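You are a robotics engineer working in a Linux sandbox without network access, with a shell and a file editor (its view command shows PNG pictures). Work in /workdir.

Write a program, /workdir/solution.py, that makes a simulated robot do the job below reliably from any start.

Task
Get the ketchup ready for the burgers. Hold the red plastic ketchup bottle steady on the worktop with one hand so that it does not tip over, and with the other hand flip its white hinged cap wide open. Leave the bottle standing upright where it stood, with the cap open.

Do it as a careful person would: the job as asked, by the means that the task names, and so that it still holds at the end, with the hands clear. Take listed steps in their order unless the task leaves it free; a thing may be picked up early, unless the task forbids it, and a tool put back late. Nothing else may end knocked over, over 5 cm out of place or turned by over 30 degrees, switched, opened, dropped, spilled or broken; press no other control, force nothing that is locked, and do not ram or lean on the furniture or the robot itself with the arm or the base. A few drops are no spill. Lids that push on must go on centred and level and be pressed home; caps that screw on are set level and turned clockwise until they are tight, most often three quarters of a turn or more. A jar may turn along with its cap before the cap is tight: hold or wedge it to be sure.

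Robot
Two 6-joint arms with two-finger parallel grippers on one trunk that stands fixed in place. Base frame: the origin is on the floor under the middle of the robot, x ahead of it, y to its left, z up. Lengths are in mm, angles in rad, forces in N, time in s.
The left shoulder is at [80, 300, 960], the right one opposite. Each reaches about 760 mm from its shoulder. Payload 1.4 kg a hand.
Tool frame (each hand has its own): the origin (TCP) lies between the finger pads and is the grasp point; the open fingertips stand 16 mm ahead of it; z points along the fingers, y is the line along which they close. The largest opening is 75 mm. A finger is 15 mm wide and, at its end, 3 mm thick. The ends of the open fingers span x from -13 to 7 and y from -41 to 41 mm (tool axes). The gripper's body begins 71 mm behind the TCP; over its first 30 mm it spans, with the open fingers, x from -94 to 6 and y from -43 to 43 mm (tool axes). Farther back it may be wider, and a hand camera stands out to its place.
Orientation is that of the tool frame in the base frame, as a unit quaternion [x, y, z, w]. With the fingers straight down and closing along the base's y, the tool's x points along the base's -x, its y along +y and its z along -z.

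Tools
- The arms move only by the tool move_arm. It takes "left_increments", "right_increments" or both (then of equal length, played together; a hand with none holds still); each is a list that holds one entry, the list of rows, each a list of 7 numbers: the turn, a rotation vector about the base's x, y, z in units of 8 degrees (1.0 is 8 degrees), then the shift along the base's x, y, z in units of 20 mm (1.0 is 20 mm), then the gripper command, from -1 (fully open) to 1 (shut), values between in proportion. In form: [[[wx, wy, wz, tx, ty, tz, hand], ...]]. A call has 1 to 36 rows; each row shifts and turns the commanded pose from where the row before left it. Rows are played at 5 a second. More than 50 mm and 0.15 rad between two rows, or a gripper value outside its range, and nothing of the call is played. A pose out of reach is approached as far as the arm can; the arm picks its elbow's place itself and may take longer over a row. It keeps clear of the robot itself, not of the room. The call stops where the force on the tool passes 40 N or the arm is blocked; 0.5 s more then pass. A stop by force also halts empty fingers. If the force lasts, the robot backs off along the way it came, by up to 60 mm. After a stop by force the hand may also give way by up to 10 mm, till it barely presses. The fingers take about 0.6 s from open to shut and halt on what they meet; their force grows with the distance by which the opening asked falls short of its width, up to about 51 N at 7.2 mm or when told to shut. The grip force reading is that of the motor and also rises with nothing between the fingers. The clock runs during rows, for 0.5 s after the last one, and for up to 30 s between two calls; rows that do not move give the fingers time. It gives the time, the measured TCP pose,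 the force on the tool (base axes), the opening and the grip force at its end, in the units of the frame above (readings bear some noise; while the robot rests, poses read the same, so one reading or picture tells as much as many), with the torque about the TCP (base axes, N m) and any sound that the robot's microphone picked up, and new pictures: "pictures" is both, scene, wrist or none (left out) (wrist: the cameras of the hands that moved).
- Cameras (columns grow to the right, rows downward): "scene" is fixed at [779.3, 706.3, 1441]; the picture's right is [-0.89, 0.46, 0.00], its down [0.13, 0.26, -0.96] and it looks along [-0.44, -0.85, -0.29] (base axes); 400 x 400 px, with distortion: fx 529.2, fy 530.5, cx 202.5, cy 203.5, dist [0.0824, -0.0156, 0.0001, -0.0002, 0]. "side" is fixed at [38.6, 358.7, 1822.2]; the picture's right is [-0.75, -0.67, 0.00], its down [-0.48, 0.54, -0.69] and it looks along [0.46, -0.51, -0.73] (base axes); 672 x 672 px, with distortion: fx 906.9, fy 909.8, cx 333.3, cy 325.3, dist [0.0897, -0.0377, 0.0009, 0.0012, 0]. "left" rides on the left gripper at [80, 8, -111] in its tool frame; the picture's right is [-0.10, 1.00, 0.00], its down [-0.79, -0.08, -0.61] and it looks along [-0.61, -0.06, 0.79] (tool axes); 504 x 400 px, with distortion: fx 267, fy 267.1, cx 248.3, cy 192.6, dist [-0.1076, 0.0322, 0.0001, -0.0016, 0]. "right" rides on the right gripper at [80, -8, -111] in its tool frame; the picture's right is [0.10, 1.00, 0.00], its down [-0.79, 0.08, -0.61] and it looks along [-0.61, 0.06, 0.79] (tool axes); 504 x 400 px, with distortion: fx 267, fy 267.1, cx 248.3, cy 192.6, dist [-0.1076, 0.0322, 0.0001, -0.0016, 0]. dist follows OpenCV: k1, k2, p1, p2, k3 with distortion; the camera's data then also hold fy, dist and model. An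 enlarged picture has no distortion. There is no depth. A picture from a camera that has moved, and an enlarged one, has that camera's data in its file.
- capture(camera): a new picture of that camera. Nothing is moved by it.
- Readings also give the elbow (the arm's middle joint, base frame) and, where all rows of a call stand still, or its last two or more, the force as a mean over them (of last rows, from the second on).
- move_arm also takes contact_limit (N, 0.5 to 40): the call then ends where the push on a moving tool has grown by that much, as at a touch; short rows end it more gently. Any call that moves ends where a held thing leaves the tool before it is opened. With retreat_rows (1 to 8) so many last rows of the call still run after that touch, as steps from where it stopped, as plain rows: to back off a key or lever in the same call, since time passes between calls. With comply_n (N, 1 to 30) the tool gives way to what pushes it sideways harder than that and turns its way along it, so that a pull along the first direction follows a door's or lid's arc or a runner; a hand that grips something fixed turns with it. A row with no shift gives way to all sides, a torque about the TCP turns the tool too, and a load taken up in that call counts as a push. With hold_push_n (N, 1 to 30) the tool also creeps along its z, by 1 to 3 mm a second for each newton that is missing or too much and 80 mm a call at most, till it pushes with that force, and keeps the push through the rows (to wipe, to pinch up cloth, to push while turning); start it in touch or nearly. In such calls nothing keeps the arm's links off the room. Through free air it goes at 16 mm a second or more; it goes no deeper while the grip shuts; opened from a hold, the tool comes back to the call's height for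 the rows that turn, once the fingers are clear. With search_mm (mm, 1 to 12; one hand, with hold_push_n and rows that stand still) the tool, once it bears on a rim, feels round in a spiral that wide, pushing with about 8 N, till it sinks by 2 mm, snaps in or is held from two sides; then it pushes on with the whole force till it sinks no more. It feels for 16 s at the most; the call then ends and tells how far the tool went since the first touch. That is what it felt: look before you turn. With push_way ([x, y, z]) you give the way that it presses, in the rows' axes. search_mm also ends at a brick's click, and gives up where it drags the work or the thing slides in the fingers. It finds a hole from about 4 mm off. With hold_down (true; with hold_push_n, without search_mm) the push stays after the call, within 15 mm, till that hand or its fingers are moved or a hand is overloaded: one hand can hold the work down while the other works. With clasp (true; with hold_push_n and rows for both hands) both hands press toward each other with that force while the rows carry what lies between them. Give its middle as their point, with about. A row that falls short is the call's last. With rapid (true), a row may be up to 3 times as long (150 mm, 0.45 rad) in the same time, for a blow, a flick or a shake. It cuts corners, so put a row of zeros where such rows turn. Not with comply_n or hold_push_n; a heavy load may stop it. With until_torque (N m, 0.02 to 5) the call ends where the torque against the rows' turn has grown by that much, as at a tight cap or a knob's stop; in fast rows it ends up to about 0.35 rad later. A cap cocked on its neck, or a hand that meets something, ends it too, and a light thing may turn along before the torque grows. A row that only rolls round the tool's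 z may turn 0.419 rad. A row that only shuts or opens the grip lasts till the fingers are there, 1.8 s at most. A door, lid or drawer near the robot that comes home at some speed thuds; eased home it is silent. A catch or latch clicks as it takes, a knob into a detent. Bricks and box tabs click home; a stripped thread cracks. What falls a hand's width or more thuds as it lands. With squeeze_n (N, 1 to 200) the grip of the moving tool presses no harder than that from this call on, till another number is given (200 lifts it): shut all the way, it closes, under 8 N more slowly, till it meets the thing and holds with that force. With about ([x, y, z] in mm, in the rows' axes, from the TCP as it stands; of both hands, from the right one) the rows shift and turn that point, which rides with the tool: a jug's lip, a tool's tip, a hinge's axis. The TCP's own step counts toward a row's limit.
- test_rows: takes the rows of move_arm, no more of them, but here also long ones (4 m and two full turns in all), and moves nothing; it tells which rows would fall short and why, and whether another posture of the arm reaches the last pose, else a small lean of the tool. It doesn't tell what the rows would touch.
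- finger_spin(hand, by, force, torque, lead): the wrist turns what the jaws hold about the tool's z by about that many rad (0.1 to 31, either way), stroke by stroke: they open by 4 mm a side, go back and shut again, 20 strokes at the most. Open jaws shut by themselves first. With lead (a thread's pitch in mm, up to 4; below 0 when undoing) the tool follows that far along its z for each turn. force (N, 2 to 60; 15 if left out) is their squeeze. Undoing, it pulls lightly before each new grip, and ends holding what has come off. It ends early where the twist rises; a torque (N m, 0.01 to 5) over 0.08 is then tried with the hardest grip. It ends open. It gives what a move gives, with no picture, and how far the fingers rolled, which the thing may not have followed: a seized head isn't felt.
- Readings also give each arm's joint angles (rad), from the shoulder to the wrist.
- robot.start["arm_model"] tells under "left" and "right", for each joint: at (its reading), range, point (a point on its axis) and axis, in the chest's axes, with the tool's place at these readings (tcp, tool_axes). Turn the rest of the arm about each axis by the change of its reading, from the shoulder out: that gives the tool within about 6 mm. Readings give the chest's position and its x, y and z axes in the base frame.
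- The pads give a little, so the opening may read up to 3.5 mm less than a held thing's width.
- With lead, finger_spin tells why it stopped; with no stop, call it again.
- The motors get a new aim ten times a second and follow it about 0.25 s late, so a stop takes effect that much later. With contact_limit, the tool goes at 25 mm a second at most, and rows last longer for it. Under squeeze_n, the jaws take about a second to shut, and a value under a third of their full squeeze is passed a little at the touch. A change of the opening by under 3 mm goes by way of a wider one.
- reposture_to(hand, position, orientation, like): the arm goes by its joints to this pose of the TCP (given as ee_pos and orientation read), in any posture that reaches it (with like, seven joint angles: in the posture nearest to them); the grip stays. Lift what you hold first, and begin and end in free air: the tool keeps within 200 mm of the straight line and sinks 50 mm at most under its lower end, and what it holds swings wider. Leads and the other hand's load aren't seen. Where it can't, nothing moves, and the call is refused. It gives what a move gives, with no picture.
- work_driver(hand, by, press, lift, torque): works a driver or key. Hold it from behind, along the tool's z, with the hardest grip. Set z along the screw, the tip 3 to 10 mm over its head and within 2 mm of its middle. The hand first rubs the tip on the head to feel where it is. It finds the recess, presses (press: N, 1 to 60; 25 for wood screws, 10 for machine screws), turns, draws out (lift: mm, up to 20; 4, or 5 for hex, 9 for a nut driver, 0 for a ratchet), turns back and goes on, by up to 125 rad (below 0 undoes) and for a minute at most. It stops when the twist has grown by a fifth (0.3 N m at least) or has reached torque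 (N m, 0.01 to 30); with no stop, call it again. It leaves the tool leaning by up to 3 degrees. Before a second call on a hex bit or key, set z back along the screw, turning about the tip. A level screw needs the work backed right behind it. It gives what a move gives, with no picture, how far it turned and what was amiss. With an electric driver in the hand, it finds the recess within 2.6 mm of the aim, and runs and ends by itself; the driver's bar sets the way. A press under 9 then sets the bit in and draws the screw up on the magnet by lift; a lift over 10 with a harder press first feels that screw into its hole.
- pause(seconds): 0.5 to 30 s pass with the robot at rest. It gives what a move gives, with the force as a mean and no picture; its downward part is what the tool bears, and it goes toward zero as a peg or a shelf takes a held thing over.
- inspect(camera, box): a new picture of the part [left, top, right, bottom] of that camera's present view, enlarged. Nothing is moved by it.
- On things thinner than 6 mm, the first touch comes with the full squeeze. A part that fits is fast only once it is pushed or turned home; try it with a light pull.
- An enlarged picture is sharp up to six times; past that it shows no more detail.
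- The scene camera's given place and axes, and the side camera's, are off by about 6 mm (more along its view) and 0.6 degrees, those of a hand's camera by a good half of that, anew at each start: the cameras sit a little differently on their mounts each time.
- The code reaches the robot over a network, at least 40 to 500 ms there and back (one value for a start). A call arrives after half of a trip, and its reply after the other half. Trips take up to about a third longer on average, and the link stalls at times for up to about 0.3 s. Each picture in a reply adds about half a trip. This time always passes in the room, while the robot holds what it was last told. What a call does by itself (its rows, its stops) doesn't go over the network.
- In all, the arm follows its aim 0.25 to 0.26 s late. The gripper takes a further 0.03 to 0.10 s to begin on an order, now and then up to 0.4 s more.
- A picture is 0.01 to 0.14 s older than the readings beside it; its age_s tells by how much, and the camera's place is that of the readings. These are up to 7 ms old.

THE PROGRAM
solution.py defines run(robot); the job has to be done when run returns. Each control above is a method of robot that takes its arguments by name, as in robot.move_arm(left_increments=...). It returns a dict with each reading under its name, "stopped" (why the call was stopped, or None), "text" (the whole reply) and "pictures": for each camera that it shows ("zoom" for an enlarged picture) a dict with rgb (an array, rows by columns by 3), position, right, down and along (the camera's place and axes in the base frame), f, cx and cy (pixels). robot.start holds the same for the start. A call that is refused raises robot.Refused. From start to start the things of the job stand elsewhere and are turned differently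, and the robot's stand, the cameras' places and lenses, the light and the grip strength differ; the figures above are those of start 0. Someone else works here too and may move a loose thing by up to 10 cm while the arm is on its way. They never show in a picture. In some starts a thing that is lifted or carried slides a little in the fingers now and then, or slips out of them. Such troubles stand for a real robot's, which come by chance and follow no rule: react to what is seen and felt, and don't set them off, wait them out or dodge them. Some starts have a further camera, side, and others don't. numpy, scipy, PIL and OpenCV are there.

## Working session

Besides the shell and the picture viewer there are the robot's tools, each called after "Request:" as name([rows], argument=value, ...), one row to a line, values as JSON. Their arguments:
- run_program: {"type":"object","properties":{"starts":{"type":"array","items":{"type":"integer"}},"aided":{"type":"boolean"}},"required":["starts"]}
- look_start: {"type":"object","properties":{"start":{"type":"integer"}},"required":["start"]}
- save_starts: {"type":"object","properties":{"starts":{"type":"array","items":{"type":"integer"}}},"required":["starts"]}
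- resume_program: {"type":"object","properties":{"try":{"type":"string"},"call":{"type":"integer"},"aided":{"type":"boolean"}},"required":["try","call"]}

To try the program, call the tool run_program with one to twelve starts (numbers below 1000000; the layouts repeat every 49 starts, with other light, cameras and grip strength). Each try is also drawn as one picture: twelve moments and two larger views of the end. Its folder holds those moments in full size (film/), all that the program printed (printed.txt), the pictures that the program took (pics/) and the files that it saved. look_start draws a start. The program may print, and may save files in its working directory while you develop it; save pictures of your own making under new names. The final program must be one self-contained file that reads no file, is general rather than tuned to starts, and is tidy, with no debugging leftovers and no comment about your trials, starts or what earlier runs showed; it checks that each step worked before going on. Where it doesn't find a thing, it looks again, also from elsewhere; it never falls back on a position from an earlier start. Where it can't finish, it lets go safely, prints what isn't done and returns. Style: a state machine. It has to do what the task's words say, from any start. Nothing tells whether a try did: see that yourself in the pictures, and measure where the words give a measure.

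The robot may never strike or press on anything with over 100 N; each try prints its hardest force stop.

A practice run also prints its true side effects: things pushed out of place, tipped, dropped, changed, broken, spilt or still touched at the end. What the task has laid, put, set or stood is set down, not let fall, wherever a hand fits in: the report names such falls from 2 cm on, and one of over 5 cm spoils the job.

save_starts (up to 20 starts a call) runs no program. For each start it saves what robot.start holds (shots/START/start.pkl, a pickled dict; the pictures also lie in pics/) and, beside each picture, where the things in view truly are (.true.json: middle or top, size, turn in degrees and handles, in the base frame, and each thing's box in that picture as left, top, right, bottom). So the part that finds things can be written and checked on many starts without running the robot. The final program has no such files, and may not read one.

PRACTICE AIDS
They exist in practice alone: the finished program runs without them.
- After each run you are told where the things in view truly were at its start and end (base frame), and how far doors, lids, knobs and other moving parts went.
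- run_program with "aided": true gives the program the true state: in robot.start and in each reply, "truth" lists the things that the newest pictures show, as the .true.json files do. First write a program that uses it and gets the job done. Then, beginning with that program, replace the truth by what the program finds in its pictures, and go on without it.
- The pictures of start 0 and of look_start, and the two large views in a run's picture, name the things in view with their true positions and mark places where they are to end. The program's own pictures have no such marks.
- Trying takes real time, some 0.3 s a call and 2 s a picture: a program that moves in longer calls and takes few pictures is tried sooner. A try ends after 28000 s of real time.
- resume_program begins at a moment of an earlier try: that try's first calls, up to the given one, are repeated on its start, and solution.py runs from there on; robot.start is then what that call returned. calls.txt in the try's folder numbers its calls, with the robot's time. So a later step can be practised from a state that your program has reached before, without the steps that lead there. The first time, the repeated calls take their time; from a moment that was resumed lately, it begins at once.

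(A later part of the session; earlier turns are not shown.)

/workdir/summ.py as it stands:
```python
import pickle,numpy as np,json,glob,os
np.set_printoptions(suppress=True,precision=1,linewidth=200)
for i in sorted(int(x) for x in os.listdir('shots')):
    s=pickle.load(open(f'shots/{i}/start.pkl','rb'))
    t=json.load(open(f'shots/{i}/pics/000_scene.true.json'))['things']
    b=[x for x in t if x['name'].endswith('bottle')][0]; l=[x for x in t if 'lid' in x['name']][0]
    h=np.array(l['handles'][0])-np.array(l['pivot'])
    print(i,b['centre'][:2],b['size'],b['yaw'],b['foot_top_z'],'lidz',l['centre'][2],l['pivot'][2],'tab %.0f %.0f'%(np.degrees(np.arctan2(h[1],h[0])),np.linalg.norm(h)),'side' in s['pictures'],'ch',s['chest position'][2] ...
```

```bash
cd /workdir; python3 summ.py | tail -20 | cut -c1-200; cat > mont.py <<'E'
import pickle,numpy as np,cv2,sys
cam=sys.argv[1]; a=int(sys.argv[2]); b=int(sys.argv[3]); n=int(sys.argv[4]); w=int(sys.argv[5])
ims=[]
for i in range(a,b):
    s=pickle.load(open(f'shots/{i}/start.pkl','rb'))
    if cam not in s['pictures']:
        ims.append(np.zeros((w,w,3),np.uint8)); continue
    p=s['pictures'][cam]
    print(i,p['rgb'].shape,p['position'],p['along'],p['f'])
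    im=cv2.resize(p['rgb'],(w,w),interpolation=cv2.INTER_AREA)[:,:,::-1].copy()
    cv2.putText(im,str(i),(5,20),0,0.7,(0,255,255),2); ims.append(im)
while len(ims)%n: ims.append(ims[0]*0)
cv2.imwrite('pics/m_%s.png'%cam,np.vstack([np.hstack(ims[i:i+n]) for i in range(0,len(ims),n)]))
E
python3 mont.py scene 0 20 5 380; python3 mont.py side 0 20 5 380
```

```text
40 [542.0, 142.0] [82.0, 52.0, 195.0] -114.0 [910.0, 1105.0] lidz 1110.0 1107.0 tab 156 42 True ch 959.9 [308.2, 299.5, 885.4] True [('kitchen roll', [528.0, -417.0]), ('dish brush', [500.0, -625.0])]
41 [638.0, -13.0] [82.0, 52.0, 195.0] -119.0 [907.0, 1103.0] lidz 1108.0 1104.0 tab 150 42 True ch 960.0 [306.1, 298.1, 1033.6] True [('kitchen roll', [428.0, -417.0]), ('dish brush', [400.0, -625.0])
42 [520.0, -13.0] [82.0, 52.0, 195.0] -110.0 [910.0, 1105.0] lidz 1110.0 1107.0 tab 159 43 True ch 960.0 [307.4, 299.9, 884.9] True [('kitchen roll', [478.0, -417.0]), ('dish brush', [450.0, -625.0]),
43 [468.0, 19.0] [82.0, 52.0, 195.0] -76.0 [910.0, 1105.0] lidz 1110.0 1107.0 tab -166 41 True ch 960.1 [308.0, 297.8, 885.9] True [('kitchen roll', [478.0, -417.0]), ('bun top', [731.0, 282.0]), ('se
44 [504.0, -130.0] [82.0, 52.0, 195.0] 76.0 [910.0, 1105.0] lidz 1110.0 1107.0 tab -14 41 True ch 960.0 [306.3, 302.7, 885.6] True [('kitchen roll', [528.0, -467.0])]
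45 [533.0, -59.0] [82.0, 52.0, 195.0] 110.0 [910.0, 1105.0] lidz 1110.0 1107.0 tab 19 42 True ch 960.0 [306.8, 299.7, 885.3] True [('kitchen roll', [528.0, -367.0]), ('dish brush', [500.0, -575.0])]
46 [599.0, 156.0] [82.0, 52.0, 195.0] -146.0 [910.0, 1105.0] lidz 1110.0 1107.0 tab 123 42 True ch 959.9 [308.8, 297.7, 885.5] True [('kitchen roll', [528.0, -417.0]), ('dish brush', [500.0, -625.0])]
47 [627.0, -54.0] [82.0, 52.0, 195.0] -126.0 [910.0, 1105.0] lidz 1110.0 1107.0 tab 144 42 True ch 960.0 [305.3, 299.1, 885.4] True [('kitchen roll', [528.0, -417.0]), ('dish brush', [500.0, -625.0])]
48 [486.0, 15.0] [82.0, 52.0, 195.0] 31.0 [910.0, 1105.0] lidz 1110.0 1107.0 tab -60 42 True ch 960.1 [236.9, 462.3, 1034.4] True [('kitchen roll', [378.0, -417.0]), ('tongs', [568.0, 566.0]), ('dish 
49 [514.0, 23.0] [82.0, 52.0, 195.0] 153.0 [910.0, 1105.0] lidz 1110.0 1107.0 tab 63 42 True ch 959.9 [308.6, 302.5, 884.8] True [('kitchen roll', [478.0, -517.0]), ('tongs', [668.0, 466.0]), ('bun to
50 [579.0, -108.0] [82.0, 52.0, 195.0] -1.0 [910.0, 1105.0] lidz 1110.0 1107.0 tab -90 42 True ch 960.0 [306.6, 302.4, 885.1] True [('kitchen roll', [478.0, -417.0]), ('dish brush', [450.0, -625.0]), 
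51 [491.0, 28.0] [82.0, 52.0, 195.0] -16.0 [910.0, 1105.0] lidz 1110.0 1107.0 tab -107 42 True ch 960.0 [305.1, 298.2, 884.7] True [('kitchen roll', [478.0, -417.0]), ('dish brush', [450.0, -625.0]), 
52 [463.0, -44.0] [82.0, 52.0, 195.0] -18.0 [910.0, 1105.0] lidz 1110.0 1107.0 tab -108 42 True ch 959.8 [307.4, 299.0, 884.9] True [('kitchen roll', [478.0, -417.0]), ('dish brush', [450.0, -625.0]),
53 [484.0, 46.0] [82.0, 52.0, 195.0] 179.0 [910.0, 1105.0] lidz 1110.0 1107.0 tab 90 42 True ch 960.1 [302.6, 301.3, 889.4] True [('kitchen roll', [528.0, -417.0]), ('dish brush', [500.0, -625.0])]
54 [492.0, 102.0] [82.0, 52.0, 195.0] 9.0 [910.0, 1105.0] lidz 1110.0 1107.0 tab -82 42 True ch 960.2 [307.0, 298.0, 1033.8] True [('kitchen roll', [428.0, -417.0]), ('dish brush', [400.0, -625.0]), (
55 [516.0, 191.0] [82.0, 52.0, 195.0] 144.0 [910.0, 1105.0] lidz 1110.0 1107.0 tab 54 42 True ch 960.0 [305.5, 297.9, 884.2] True [('kitchen roll', [478.0, -367.0]), ('dish brush', [450.0, -575.0]), (
56 [455.0, -66.0] [82.0, 52.0, 195.0] -116.0 [910.0, 1105.0] lidz 1110.0 1107.0 tab 153 42 True ch 960.0 [303.3, 300.4, 885.7] True [('kitchen roll', [478.0, -417.0]), ('dish brush', [450.0, -625.0]),
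57 [527.0, 145.0] [82.0, 52.0, 195.0] 120.0 [910.0, 1105.0] lidz 1110.0 1107.0 tab 30 42 True ch 960.0 [307.0, 300.8, 884.6] True [('kitchen roll', [478.0, -367.0]), ('dish brush', [450.0, -575.0]), (
58 [490.0, -22.0] [82.0, 52.0, 195.0] 37.0 [910.0, 1105.0] lidz 1110.0 1107.0 tab -54 42 True ch 960.0 [305.5, 301.0, 886.2] True [('kitchen roll', [528.0, -367.0]), ('dish brush', [500.0, -575.0])]
59 [443.0, -111.0] [82.0, 52.0, 195.0] -156.0 [910.0, 1105.0] lidz 1110.0 1107.0 tab 114 42 True ch 960.0 [321.5, 302.6, 1029.4] True [('kitchen roll', [428.0, -417.0]), ('dish brush', [400.0, -625.0]
0 (400, 400, 3) [ 779.3  706.3 1441. ] [-0.4364 -0.8511 -0.2919] 529.2
1 (400, 400, 3) [ 371.1  787.1 1490.3] [ 0.0995 -0.9504 -0.2945] 529.2
2 (400, 400, 3) [ 155.2 -755.4 1452.3] [ 0.2479  0.8577 -0.4503] 357.9
3 (400, 400, 3) [ 478.6  794.7 1395.7] [-0.1399 -0.9665 -0.215 ] 529.2
4 (400, 400, 3) [ 432.5  832.3 1272.6] [-0.0673 -0.994  -0.0865] 529.2
5 (400, 400, 3) [ 432.2 -944.  1425.2] [-0.043   0.9782 -0.2032] 529.2
6 (400, 400, 3) [  88.4 -676.1 1453.4] [ 0.3219  0.8336 -0.4488] 357.1
7 (400, 400, 3) [1461.8 -177.1 1509.7] [-0.9423  0.1376 -0.3052] 529.2
8 (400, 400, 3) [1540.1  240.4 1442.5] [-0.9588 -0.159  -0.2353] 529.2
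9 (400, 400, 3) [1046.9 -472.9 1360.8] [-0.7779  0.5948 -0.2026] 529.2
10 (400, 400, 3) [ -25.4 1072.1 1376.9] [ 0.294  -0.9374 -0.1864] 529.2
11 (400, 400, 3) [ 855.7 -648.5 1396.3] [-0.5467  0.8071 -0.223 ] 529.2
12 (400, 400, 3) [ 730.9  796.7 1381.9] [-0.263  -0.9464 -0.1876] 529.2
13 (400, 400, 3) [ 539.7 -798.7 1414.6] [-0.0701  0.9653 -0.2516] 529.2
14 (400, 400, 3) [1891.6  129.2 1481.3] [-0.975  -0.0763 -0.2085] 529.2
15 (400, 400, 3) [1001.1 -559.3 1282.3] [-0.7027  0.7061 -0.0876] 529.2
16 (400, 400, 3) [1164.2   25.  1437.9] [-0.9499 -0.0247 -0.3115] 509.0
17 (400, 400, 3) [ 194.6 -775.1 1419.4] [ 0.2426  0.8775 -0.4137] 359.8
18 (400, 400, 3) [ 617.5 -771.4 1414.5] [-0.2458  0.9445 -0.2179] 529.2
19 (400, 400, 3) [ 749.6  739.5 1291.9] [-0.4504 -0.8855 -0.1136] 529.2
0 (672, 672, 3) [  38.6  358.7 1822.2] [ 0.4575 -0.5133 -0.7261] 906.9
1 (672, 672, 3) [-176.5 -560.1 2016.3] [ 0.4664  0.4421 -0.7662] 906.9
2 (672, 672, 3) [  -7.  -610.1 2095.5] [ 0.2899  0.4897 -0.8223] 906.9
3 (672, 672, 3) [-286.1 -784.5 1770.5] [ 0.5165  0.6419 -0.5667] 906.9
4 (672, 672, 3) [-2.0000e-01  4.0410e+02  1.7791e+03] [ 0.4806 -0.5512 -0.682 ] 906.9
5 (672, 672, 3) [  657.1 -1479.6  2018.6] [-0.1535  0.8796 -0.4503] 906.9
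6 (672, 672, 3) [  81.3  468.1 1767.8] [ 0.3791 -0.438  -0.8151] 812.5
7 (672, 672, 3) [  27.6  912.  1843. ] [ 0.2349 -0.7434 -0.6262] 899.3
8 (672, 672, 3) [ 132.4 -713.6 2023.3] [ 0.2027  0.6082 -0.7675] 906.9
9 (672, 672, 3) [  -3.6 -599.7 1599.2] [ 0.4207  0.6751 -0.606 ] 635.3
10 (672, 672, 3) [   4.5  452.2 1805.9] [ 0.3454 -0.5581 -0.7545] 718.1
11 (672, 672, 3) [-125.9  631.8 2023.2] [ 0.3789 -0.4968 -0.7808] 906.9
12 (672, 672, 3) [  53.6 1332.2 1967.8] [ 0.2369 -0.8074 -0.5404] 906.9
13 (672, 672, 3) [ 265.3 1031.8 1712.2] [ 0.1705 -0.8934 -0.4157] 906.9
14 (672, 672, 3) [-102.  -733.2 1967.8] [ 0.3565  0.5771 -0.7348] 906.9
15 (672, 672, 3) [  42.9 -575.6 1666.2] [ 0.3293  0.6652 -0.6701] 615.5
16 (672, 672, 3) [ 145.7  480.5 1799.7] [ 0.2448 -0.4943 -0.8341] 755.6
17 (672, 672, 3) [  -63.9 -1139.4  2160.6] [ 0.2794  0.6927 -0.6649] 906.9
18 (672, 672, 3) [  41.  -665.8 2074.9] [ 0.2422  0.5486 -0.8003] 893.0
19 (672, 672, 3) [   4.4 -548.6 1670.1] [ 0.3841  0.6286 -0.6762] 644.0
```

View /workdir/pics/m_scene.png

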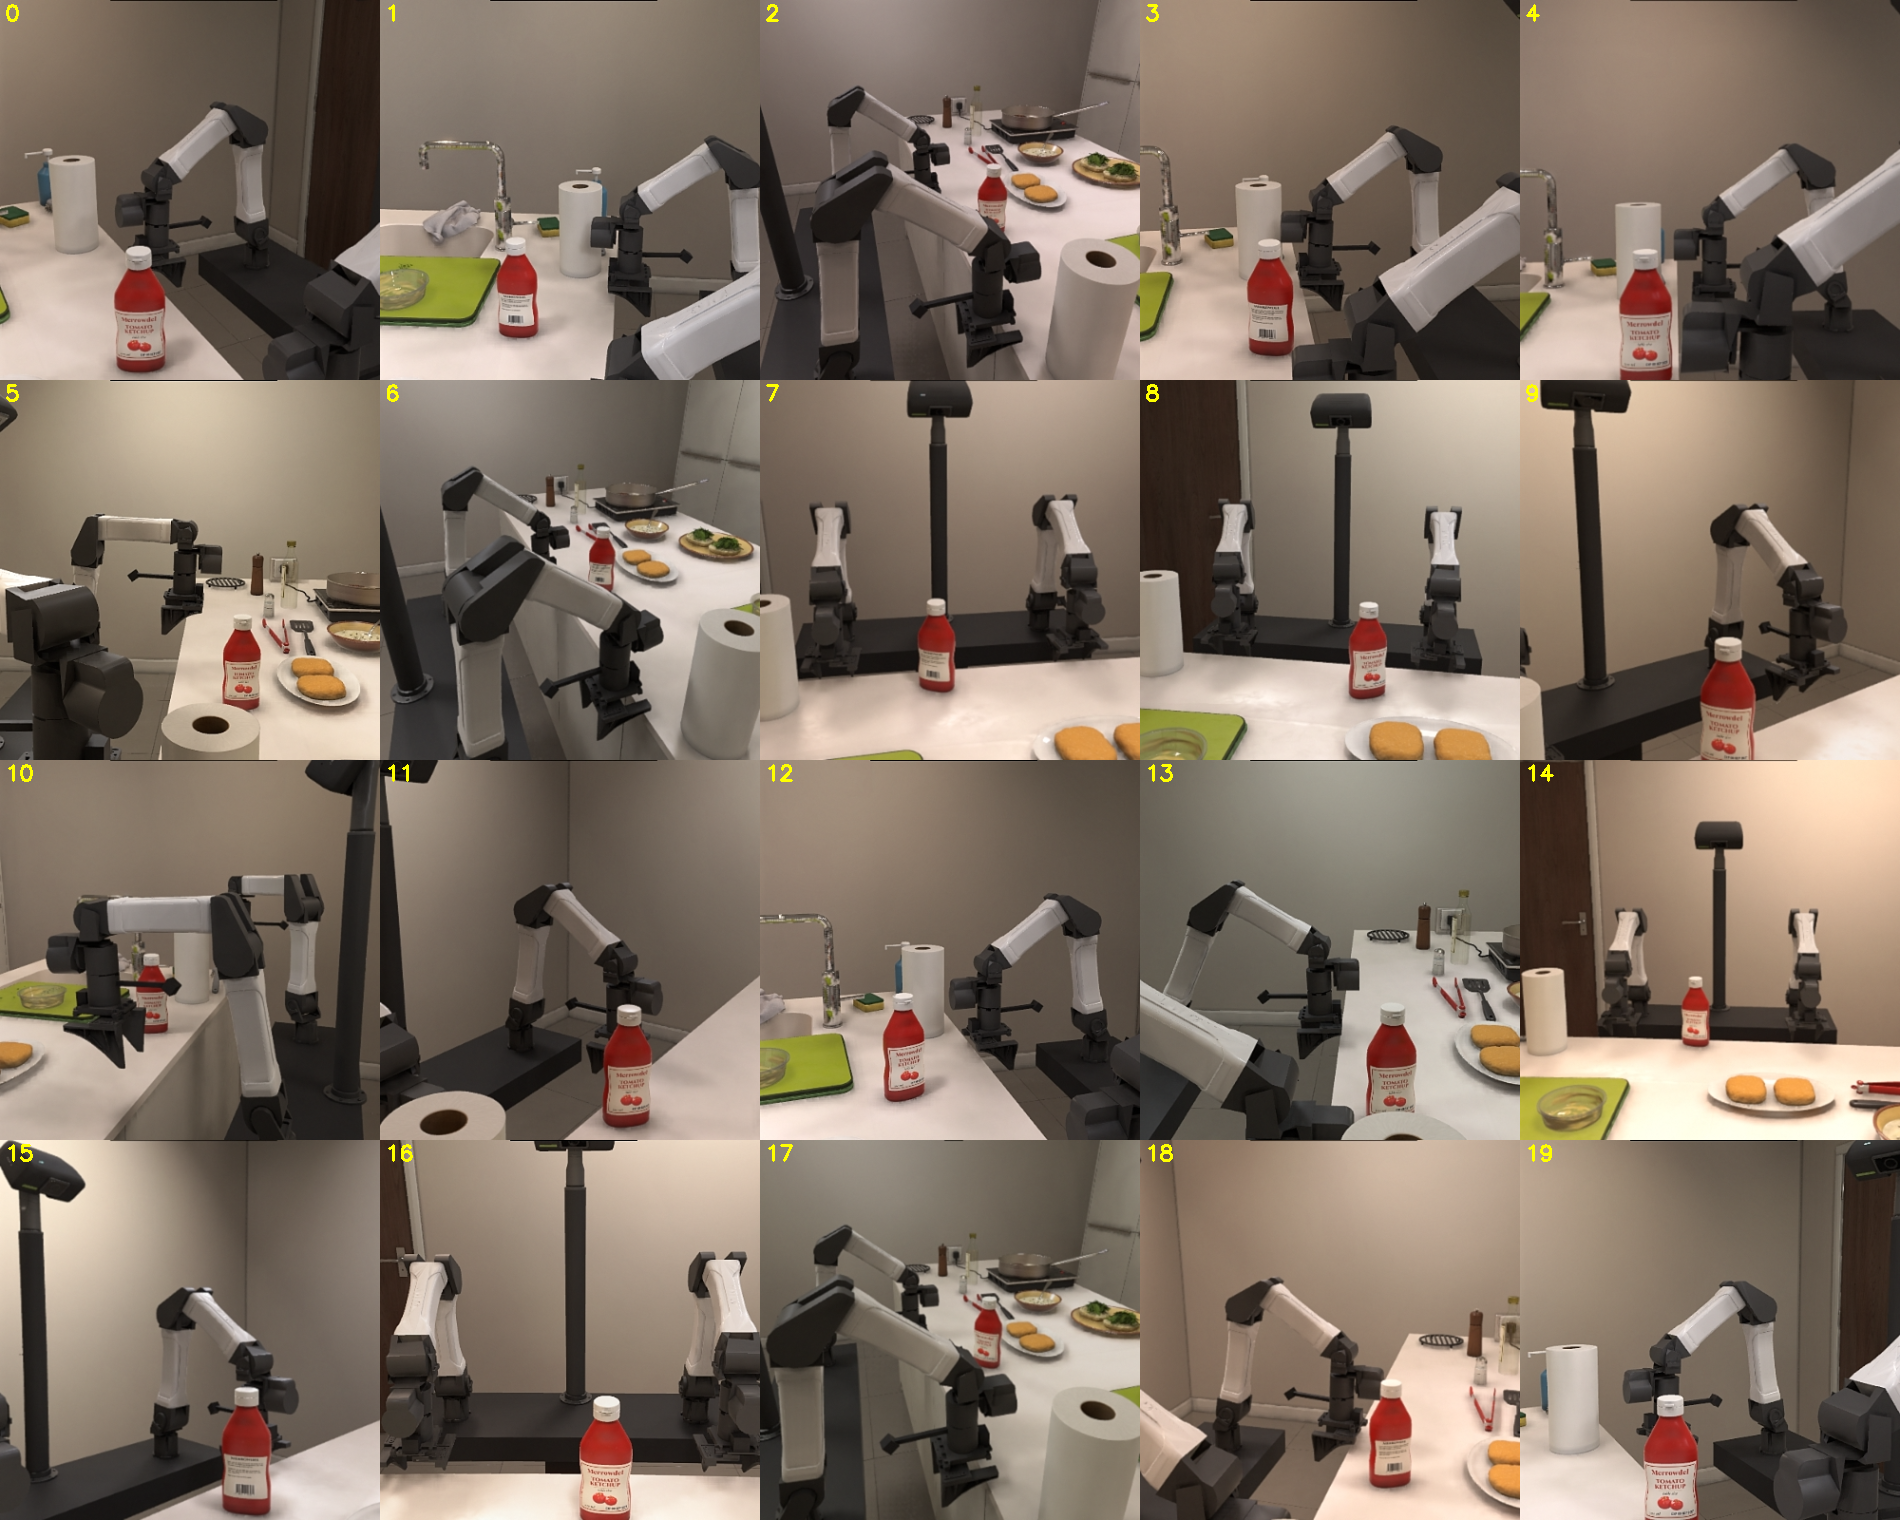

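View /workdir/pics/m_side.png

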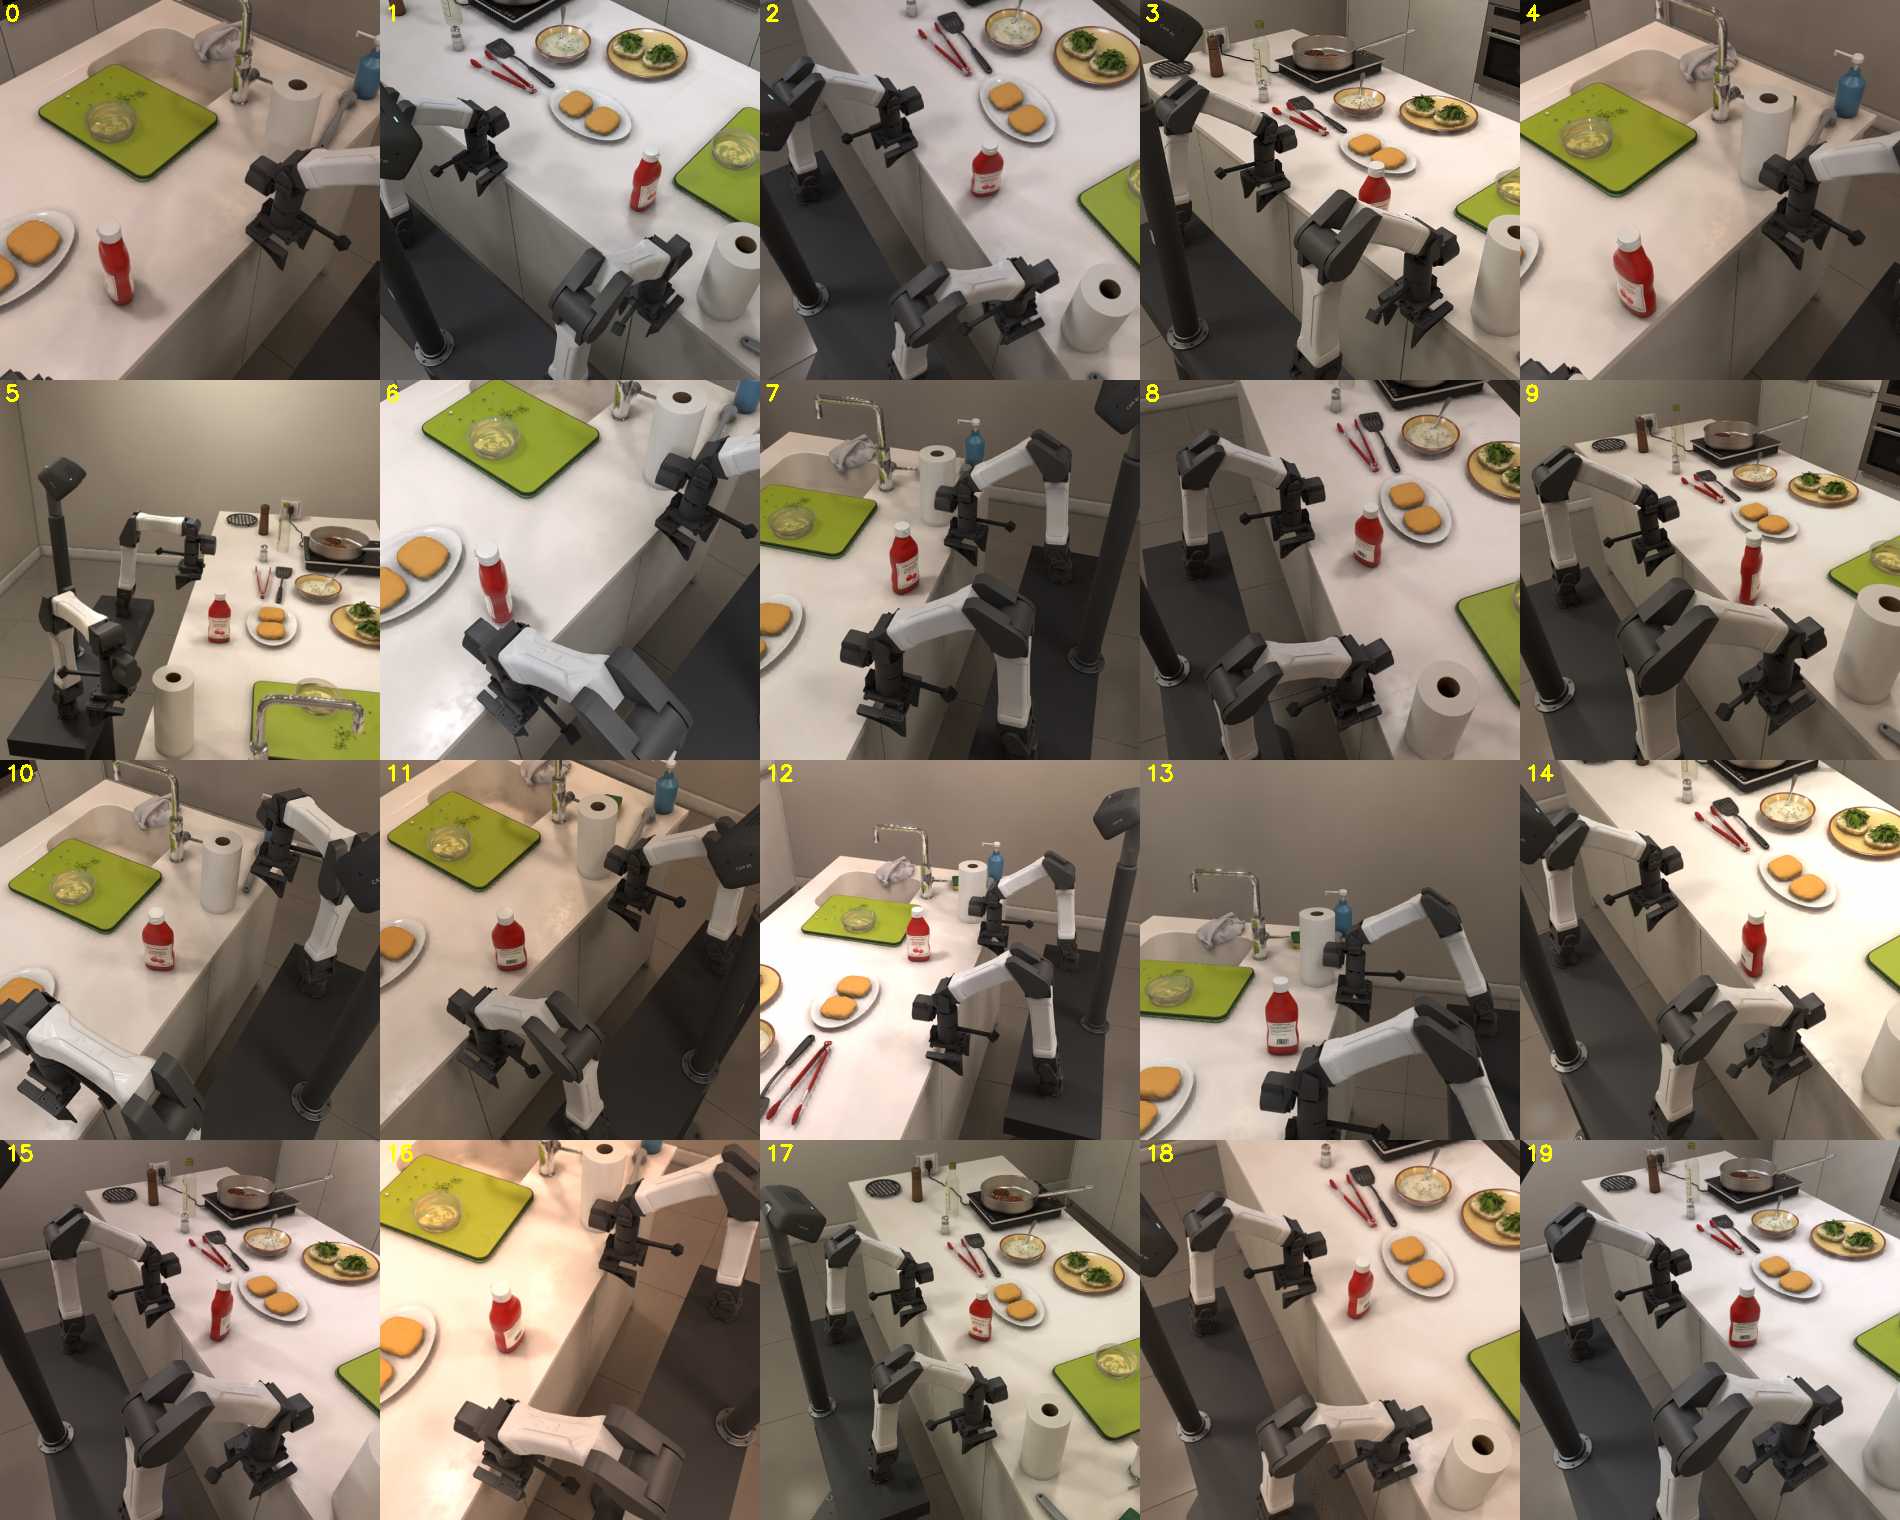

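```bash
cd /workdir; python3 - <<'E'
import pickle,os
print([i for i in range(60) if 'side' not in pickle.load(open(f'shots/{i}/start.pkl','rb'))['pictures']])
for i in range(60):
    s=pickle.load(open(f'shots/{i}/start.pkl','rb'))
    if abs(s['right_ee_pos'][0]-305)>8 or abs(s['right_ee_pos'][1]+300)>8 or s['right_ee_pos'][2]>900 or s['left_ee_pos'][2]>900: print(i,s['left_ee_pos'],s['left_orientation'],s['right_ee_pos'],s['right_orientation'])
E
cat > solution.py <<'E'
import numpy as np, pickle
def run(robot):
    s=robot.start
    print(s['truth'])
    out={'start':s}
    for cam in ('scene','side'):
        p=s['pictures'][cam]
        t=s['truth']
        t=t['things'] if isinstance(t,dict) else t
        l=[x for x in t if 'lid' in x['name']][0]
        for nm,dz,half in (('cap',-10,45),('all',-100,130)):
            d=np.array(l['centre'])+[0,0,dz]-p['position']
            z=d@p['along']; u=p['cx']+p['f']*(d@p['right'])/z; v=p['cy']+p['f']*(d@p['down'])/z
            h=half*p['f']/z
            try:
                r=robot.inspect(camera=cam,box=[int(u-h),int(v-h),int(u+h),int(v+h)])
                print(cam,nm,h,r['text'],{k:(v if k!='rgb' else v.shape) for k,v in r['pictures']['zoom'].items()})
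                out[cam+nm]=r
            except robot.Refused as e: print('ref',e)
    pickle.dump(out,open('out.pkl','wb'))
E
```

```text
[]
5 [306.6, 298.5, 1033.6] [0.004, 1.0, -0.001, 0.004] [236.2, -458.6, 1033.9] [0.004, 1.0, 0.007, -0.001]
6 [305.5, 297.8, 884.2] [0.004, 1.0, -0.004, 0.0] [295.0, -244.8, 884.2] [-0.002, 1.0, 0.002, -0.008]
8 [307.0, 297.5, 884.6] [0.005, 1.0, -0.003, 0.003] [295.4, -245.4, 884.3] [0.0, 1.0, 0.001, -0.007]
10 [321.6, 299.8, 1029.7] [0.004, 0.999, 0.004, 0.031] [237.2, -462.8, 1034.8] [0.002, 1.0, -0.004, 0.0]
13 [394.4, 300.5, 885.1] [0.001, 1.0, -0.004, -0.005] [397.4, -298.5, 884.3] [-0.004, 1.0, 0.004, 0.001]
20 [313.9, 298.4, 1033.4] [0.005, 1.0, -0.002, 0.021] [236.8, -462.3, 1034.4] [0.004, 1.0, -0.003, -0.001]
25 [395.9, 303.1, 886.3] [0.0, 1.0, 0.004, -0.002] [396.8, -298.3, 884.0] [-0.003, 1.0, 0.003, -0.001]
34 [303.0, 297.7, 1032.8] [0.004, 1.0, -0.004, -0.007] [236.4, -462.7, 1034.5] [0.004, 1.0, -0.003, -0.002]
37 [306.3, 298.4, 1033.4] [0.005, 1.0, -0.001, 0.003] [236.5, -463.7, 1034.7] [0.002, 1.0, -0.007, -0.001]
38 [305.6, 300.8, 1032.6] [-0.002, 1.0, -0.004, 0.0] [306.8, -300.0, 1034.3] [0.001, 0.969, 0.002, 0.247]
41 [306.1, 298.1, 1033.6] [0.005, 1.0, -0.004, 0.003] [236.6, -462.7, 1034.5] [0.003, 1.0, -0.004, -0.001]
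48 [236.9, 462.3, 1034.4] [-0.003, 1.0, 0.003, 0.0] [306.1, -300.5, 1034.5] [-0.001, 0.969, 0.002, 0.246]
54 [307.0, 298.0, 1033.8] [0.004, 1.0, -0.003, 0.004] [236.1, -458.6, 1033.9] [0.004, 1.0, 0.007, -0.001]
55 [305.5, 297.9, 884.2] [0.004, 1.0, -0.004, 0.0] [295.0, -244.8, 884.2] [-0.002, 1.0, 0.002, -0.008]
57 [307.0, 300.8, 884.6] [0.003, 1.0, 0.003, 0.003] [296.2, -247.0, 884.3] [0.002, 1.0, -0.005, -0.005]
59 [321.5, 302.6, 1029.4] [-0.001, 1.0, 0.004, 0.03] [238.4, -461.3, 1034.6] [0.003, 1.0, 0.0, 0.004]
```

Request:
run_program(starts=[0,3,9], aided=true)

```text
start 0: the program ran to its end; ended at 2 s after 4 calls; force stops 0; side effects: none; picture: runs/004_start0/film.png
truly, at the start (base frame, mm): tomato ketchup bottle middle [514.0, 23.0, 1008.0], turned 153.0 degrees; tomato ketchup bottle flip lid middle [514.0, 23.0, 1110.0], turned to -0.0 degrees (shut 0.0, open 150.0); kitchen roll middle [478.0, -517.0, 1025.0], turned -60.0 degrees; bun top middle [731.0, 182.0, 931.0]
truly, at the end (base frame, mm): tomato ketchup bottle middle [514.0, 23.0, 1008.0], turned 153.0 degrees; tomato ketchup bottle flip lid middle [514.0, 23.0, 1110.0], turned to -0.0 degrees (shut 0.0, open 150.0); kitchen roll middle [478.0, -517.0, 1025.0], turned -60.0 degrees; bun top middle [731.0, 182.0, 931.0]
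truly, parts that move: tomato ketchup bottle flip lid turns from 0 (shut) to 150 (open) degrees: -0 at the start, -0 to -0 on the way, -0 at the end
[{'name': 'tomato ketchup bottle', 'centre': [514.0, 23.0, 1008.0], 'size': [82.0, 52.0, 195.0], 'yaw': 153.0, 'tilt': 0, 'foot_top_z': [910.0, 1105.0]}, {'name': 'tomato ketchup bottle flip lid', 'centre': [514.0, 23.0, 1110.0], 'handles': [[524.0, 43.0, 1107.0]], 'moves': 'turns', 'axis': [0.89, -0.45, 0.0], 'pivot': [505.0, 5.0, 1107.0], 'now': -0.0, 'shut_open': [0.0, 150.0]}, {'name': 'kitchen roll', 'centre': [478.0, -517.0, 1025.0], 'size': [112.0, 112.0, 230.0], 'yaw': -60.0, 'tilt': 0, 'foot_top_z': [910.0, 1140.0]}, {'name': 'bun top', 'centre': [731.0, 182.0, 931.0], 'corners': [[771.0, 145.0, 927.0], [773.0, 218.0, 931.0], [689.0, 216.0, 929.0], [690.0, 144.0, 927.0]], 'top_z': 948.0}]
scene cap 29.88436842604915 6.68 times; it has an f, cx and cy of its own {'position': array([ 779.3,  706.3, 1441. ]), 'right': array([-0.8898,  0.4563,  0.    ]), 'down': array([ 0.1332,  0.2598, -0.9564]), 'along': array([-0.4364, -0.8511, -0.2919]), 'f': 3536.7, 'cx': 536.4, 'cy': -295.1, 'age_s': 0.031, 'rgb': (400, 400, 3)}
ref 415 is not a number from 0 to 400
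side cap 44.6406826219474 7.51 times; it has an f, cx and cy of its own {'position': array([  38.6,  358.7, 1822.2]), 'right': array([-0.7465, -0.6653,  0.    ]), 'down': array([-0.4831,  0.5421, -0.6876]), 'along': array([ 0.4575, -0.5133, -0.7261]), 'f': 6809.4, 'cx': 1315.7, 'cy': -288.5, 'age_s': 0.029, 'rgb': (672, 672, 3)}
side all 120.35848385000713 2.81 times; it has an f, cx and cy of its own {'position': array([  38.6,  358.7, 1822.2]), 'right': array([-0.7465, -0.6653,  0.    ]), 'down': array([-0.4831,  0.5421, -0.6876]), 'along': array([ 0.4575, -0.5133, -0.7261]), 'f': 2552.6, 'cx': 678.4, 'cy': -40.6, 'age_s': 0.032, 'rgb': (672, 672, 3)}

start 3: the program ran to its end; ended at 1 s after 4 calls; force stops 0; side effects: none; picture: runs/004_start3/film.png
truly, at the start (base frame, mm): tomato ketchup bottle middle [463.0, -44.0, 1008.0], turned -18.0 degrees; tomato ketchup bottle flip lid middle [463.0, -44.0, 1110.0], turned to -0.0 degrees (shut 0.0, open 150.0); kitchen roll middle [478.0, -417.0, 1025.0], turned -60.0 degrees; dish brush middle [450.0, -625.0, 930.0], turned -78.0 degrees; bun top middle [731.0, 282.0, 931.0]; serving platter middle [732.0, 225.0, 920.0], turned -90.0 degrees; tongs middle [668.0, 566.0, 925.0], turned 92.0 degrees; bun top middle [731.0, 169.0, 931.0]
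truly, at the end (base frame, mm): tomato ketchup bottle middle [463.0, -44.0, 1008.0], turned -18.0 degrees; tomato ketchup bottle flip lid middle [463.0, -44.0, 1110.0], turned to -0.0 degrees (shut 0.0, open 150.0); kitchen roll middle [478.0, -417.0, 1025.0], turned -60.0 degrees; dish brush middle [450.0, -625.0, 930.0], turned -78.0 degrees; bun top middle [731.0, 282.0, 931.0]; serving platter middle [732.0, 225.0, 920.0], turned -90.0 degrees; tongs middle [668.0, 566.0, 925.0], turned 92.0 degrees; bun top middle [731.0, 169.0, 931.0]
truly, parts that move: tomato ketchup bottle flip lid turns from 0 (shut) to 150 (open) degrees: -0 at the start, -0 to -0 on the way, -0 at the end
[463.0, -44.0, 1110.0], 'handles': [[456.0, -65.0, 1107.0]], 'moves': 'turns', 'axis': [-0.95, 0.31, 0.0], 'pivot': [469.0, -25.0, 1107.0], 'now': -0.0, 'shut_open': [0.0, 150.0]}, {'name': 'kitchen roll', 'centre': [478.0, -417.0, 1025.0], 'size': [112.0, 112.0, 230.0], 'yaw': -60.0, 'tilt': 0, 'foot_top_z': [910.0, 1140.0]}, {'name': 'dish brush', 'centre': [450.0, -625.0, 930.0], 'size': [250.0, 50.0, 39.0], 'yaw': -78.0, 'tilt': 0, 'foot_top_z': [910.0, 949.0], 'handles': [[436.0, -562.0, 923.0]]}, {'name': 'bun top', 'centre': [731.0, 282.0, 931.0], 'corners': [[771.0, 245.0, 927.0], [773.0, 318.0, 931.0], [689.0, 316.0, 929.0], [690.0, 244.0, 927.0]], 'top_z': 948.0}, {'name': 'serving platter', 'centre': [732.0, 225.0, 920.0], 'size': [300.0, 187.0, 20.0], 'yaw': -90.0, 'tilt': 0, 'foot_top_z': [910.0, 930.0]}, {'name': 'tongs', 'centre': [668.0, 566.0, 925.0], 'size': [269.0, 45.0, 30.0], 'yaw': 92.0, 'tilt': 0, 'foot_top_z': [910.0, 940.0], 'handles': [[684.0, 534.0, 925.0]]}, {'name': 'bun top', 'centre': [731.0, 169.0, 931.0], 'corners': [[777.0, 138.0, 927.0], [775.0, 204.0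, 933.0], [682.0, 199.0, 927.0], [694.0, 127.0, 929.0]], 'top_z': 948.0}]
scene cap 27.17371800534047 7.31 times; it has an f, cx and cy of its own {'position': array([ 478.6,  794.7, 1395.7]), 'right': array([-0.9897,  0.1433,  0.    ]), 'down': array([ 0.0308,  0.2127, -0.9766]), 'along': array([-0.1399, -0.9665, -0.215 ]), 'f': 3871.0, 'cx': 663.1, 'cy': -280.2, 'age_s': 0.096, 'rgb': (400, 400, 3)}
scene all 76.80598135455423 2.61 times; it has an f, cx and cy of its own {'position': array([ 478.6,  794.7, 1395.7]), 'right': array([-0.9897,  0.1433,  0.    ]), 'down': array([ 0.0308,  0.2127, -0.9766]), 'along': array([-0.1399, -0.9665, -0.215 ]), 'f': 1382.2, 'cx': 362.2, 'cy': -100.7, 'age_s': 0.089, 'rgb': (400, 400, 3)}
side cap 32.853155319338455 10.20 times; it has an f, cx and cy of its own {'position': array([-286.1, -784.5, 1770.5]), 'right': array([ 0.7791, -0.6269,  0.    ]), 'down': array([-0.3553, -0.4415, -0.8239]), 'along': array([ 0.5165,  0.6419, -0.5667]), 'f': 9250.9, 'cx': -547.1, 'cy': 644.0, 'age_s': 0.086, 'rgb': (672, 672, 3)}
side all 91.16599519282389 3.69 times; it has an f, cx and cy of its own {'position': array([-286.1, -784.5, 1770.5]), 'right': array([ 0.7791, -0.6269,  0.    ]), 'down': array([-0.3553, -0.4415, -0.8239]), 'along': array([ 0.5165,  0.6419, -0.5667]), 'f': 3342.1, 'cx': 30.6, 'cy': 252.9, 'age_s': 0.1, 'rgb': (672, 672, 3)}

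start 9: the program ran to its end; ended at 1 s after 4 calls; force stops 0; side effects: none; picture: runs/004_start9/film.png
truly, at the start (base frame, mm): tomato ketchup bottle middle [490.0, -22.0, 1008.0], turned 37.0 degrees; tomato ketchup bottle flip lid middle [490.0, -22.0, 1110.0], turned to -0.0 degrees (shut 0.0, open 150.0); kitchen roll middle [528.0, -367.0, 1025.0], turned -60.0 degrees; dish brush middle [500.0, -575.0, 930.0], turned -78.0 degrees
truly, at the end (base frame, mm): tomato ketchup bottle middle [490.0, -22.0, 1008.0], turned 37.0 degrees; tomato ketchup bottle flip lid middle [490.0, -22.0, 1110.0], turned to -0.0 degrees (shut 0.0, open 150.0); kitchen roll middle [528.0, -367.0, 1025.0], turned -60.0 degrees; dish brush middle [500.0, -575.0, 930.0], turned -78.0 degrees
truly, parts that move: tomato ketchup bottle flip lid turns from 0 (shut) to 150 (open) degrees: -0 at the start, -0 to -0 on the way, -0 at the end
[{'name': 'tomato ketchup bottle', 'centre': [490.0, -22.0, 1008.0], 'size': [82.0, 52.0, 195.0], 'yaw': 37.0, 'tilt': 0, 'foot_top_z': [910.0, 1105.0]}, {'name': 'tomato ketchup bottle flip lid', 'centre': [490.0, -22.0, 1110.0], 'handles': [[503.0, -40.0, 1107.0]], 'moves': 'turns', 'axis': [-0.8, -0.6, 0.0], 'pivot': [478.0, -6.0, 1107.0], 'now': -0.0, 'shut_open': [0.0, 150.0]}, {'name': 'kitchen roll', 'centre': [528.0, -367.0, 1025.0], 'size': [112.0, 112.0, 230.0], 'yaw': -60.0, 'tilt': 0, 'foot_top_z': [910.0, 1140.0]}, {'name': 'dish brush', 'centre': [500.0, -575.0, 930.0], 'size': [250.0, 50.0, 39.0], 'yaw': -78.0, 'tilt': 0, 'foot_top_z': [910.0, 949.0], 'handles': [[486.0, -512.0, 923.0]]}]
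scene cap 31.57325705617681 6.25 times; it has an f, cx and cy of its own {'position': array([1046.9, -472.9, 1360.8]), 'right': array([0.6074, 0.7944, 0.    ]), 'down': array([ 0.1609, -0.123 , -0.9793]), 'along': array([-0.7779,  0.5948, -0.2026]), 'f': 3309.0, 'cx': 115.5, 'cy': -278.9, 'age_s': 0.085, 'rgb': (400, 400, 3)}
ref 428 is not a number from 0 to 400
side cap 31.758719183969376 10.54 times; it has an f, cx and cy of its own {'position': array([  -3.6, -599.7, 1599.2]), 'right': array([ 0.8487, -0.5289,  0.    ]), 'down': array([-0.3205, -0.5143, -0.7955]), 'along': array([ 0.4207,  0.6751, -0.606 ]), 'f': 6695.3, 'cx': -501.5, 'cy': 774.7, 'age_s': 0.077, 'rgb': (672, 672, 3)}
side all 86.50617340938553 3.90 times; it has an f, cx and cy of its own {'position': array([  -3.6, -599.7, 1599.2]), 'right': array([ 0.8487, -0.5289,  0.    ]), 'down': array([-0.3205, -0.5143, -0.7955]), 'along': array([ 0.4207,  0.6751, -0.606 ]), 'f': 2479.3, 'cx': 44.6, 'cy': 304.3, 'age_s': 0.08, 'rgb': (672, 672, 3)}
```

```bash
cd /workdir; ls runs/004_start0 runs/004_start0/*/; python3 - <<'E'
import pickle,cv2,numpy as np
rows=[]
for i in (0,3,9):
    o=pickle.load(open(f'runs/004_start{i}/out.pkl','rb'))
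    rows.append(np.hstack([cv2.resize(o[k]['pictures']['zoom']['rgb'],(560,560),interpolation=cv2.INTER_CUBIC) for k in ('scenecap','sidecap','sideall')]))
cv2.imwrite('pics/a.png',np.vstack(rows)[:,:,::-1])
E
```

```text
runs/004_start0:
calls.txt
film
film.png
out.pkl
pics
printed.txt
solution.py

runs/004_start0/film/:
00_0s.png
01_0s.png
02_0s.png
03_0s.png
04_0s.png
05_0s.png
06_2s.png
07_2s.png
08_2s.png
09_2s.png
10_2s.png
11_2s.png

runs/004_start0/pics/:
000_left.json
000_left.png
000_right.json
000_right.png
000_scene.json
000_scene.png
000_side.json
000_side.png
001_zoom.json
001_zoom.png
002_zoom.json
002_zoom.png
003_zoom.json
003_zoom.png
```

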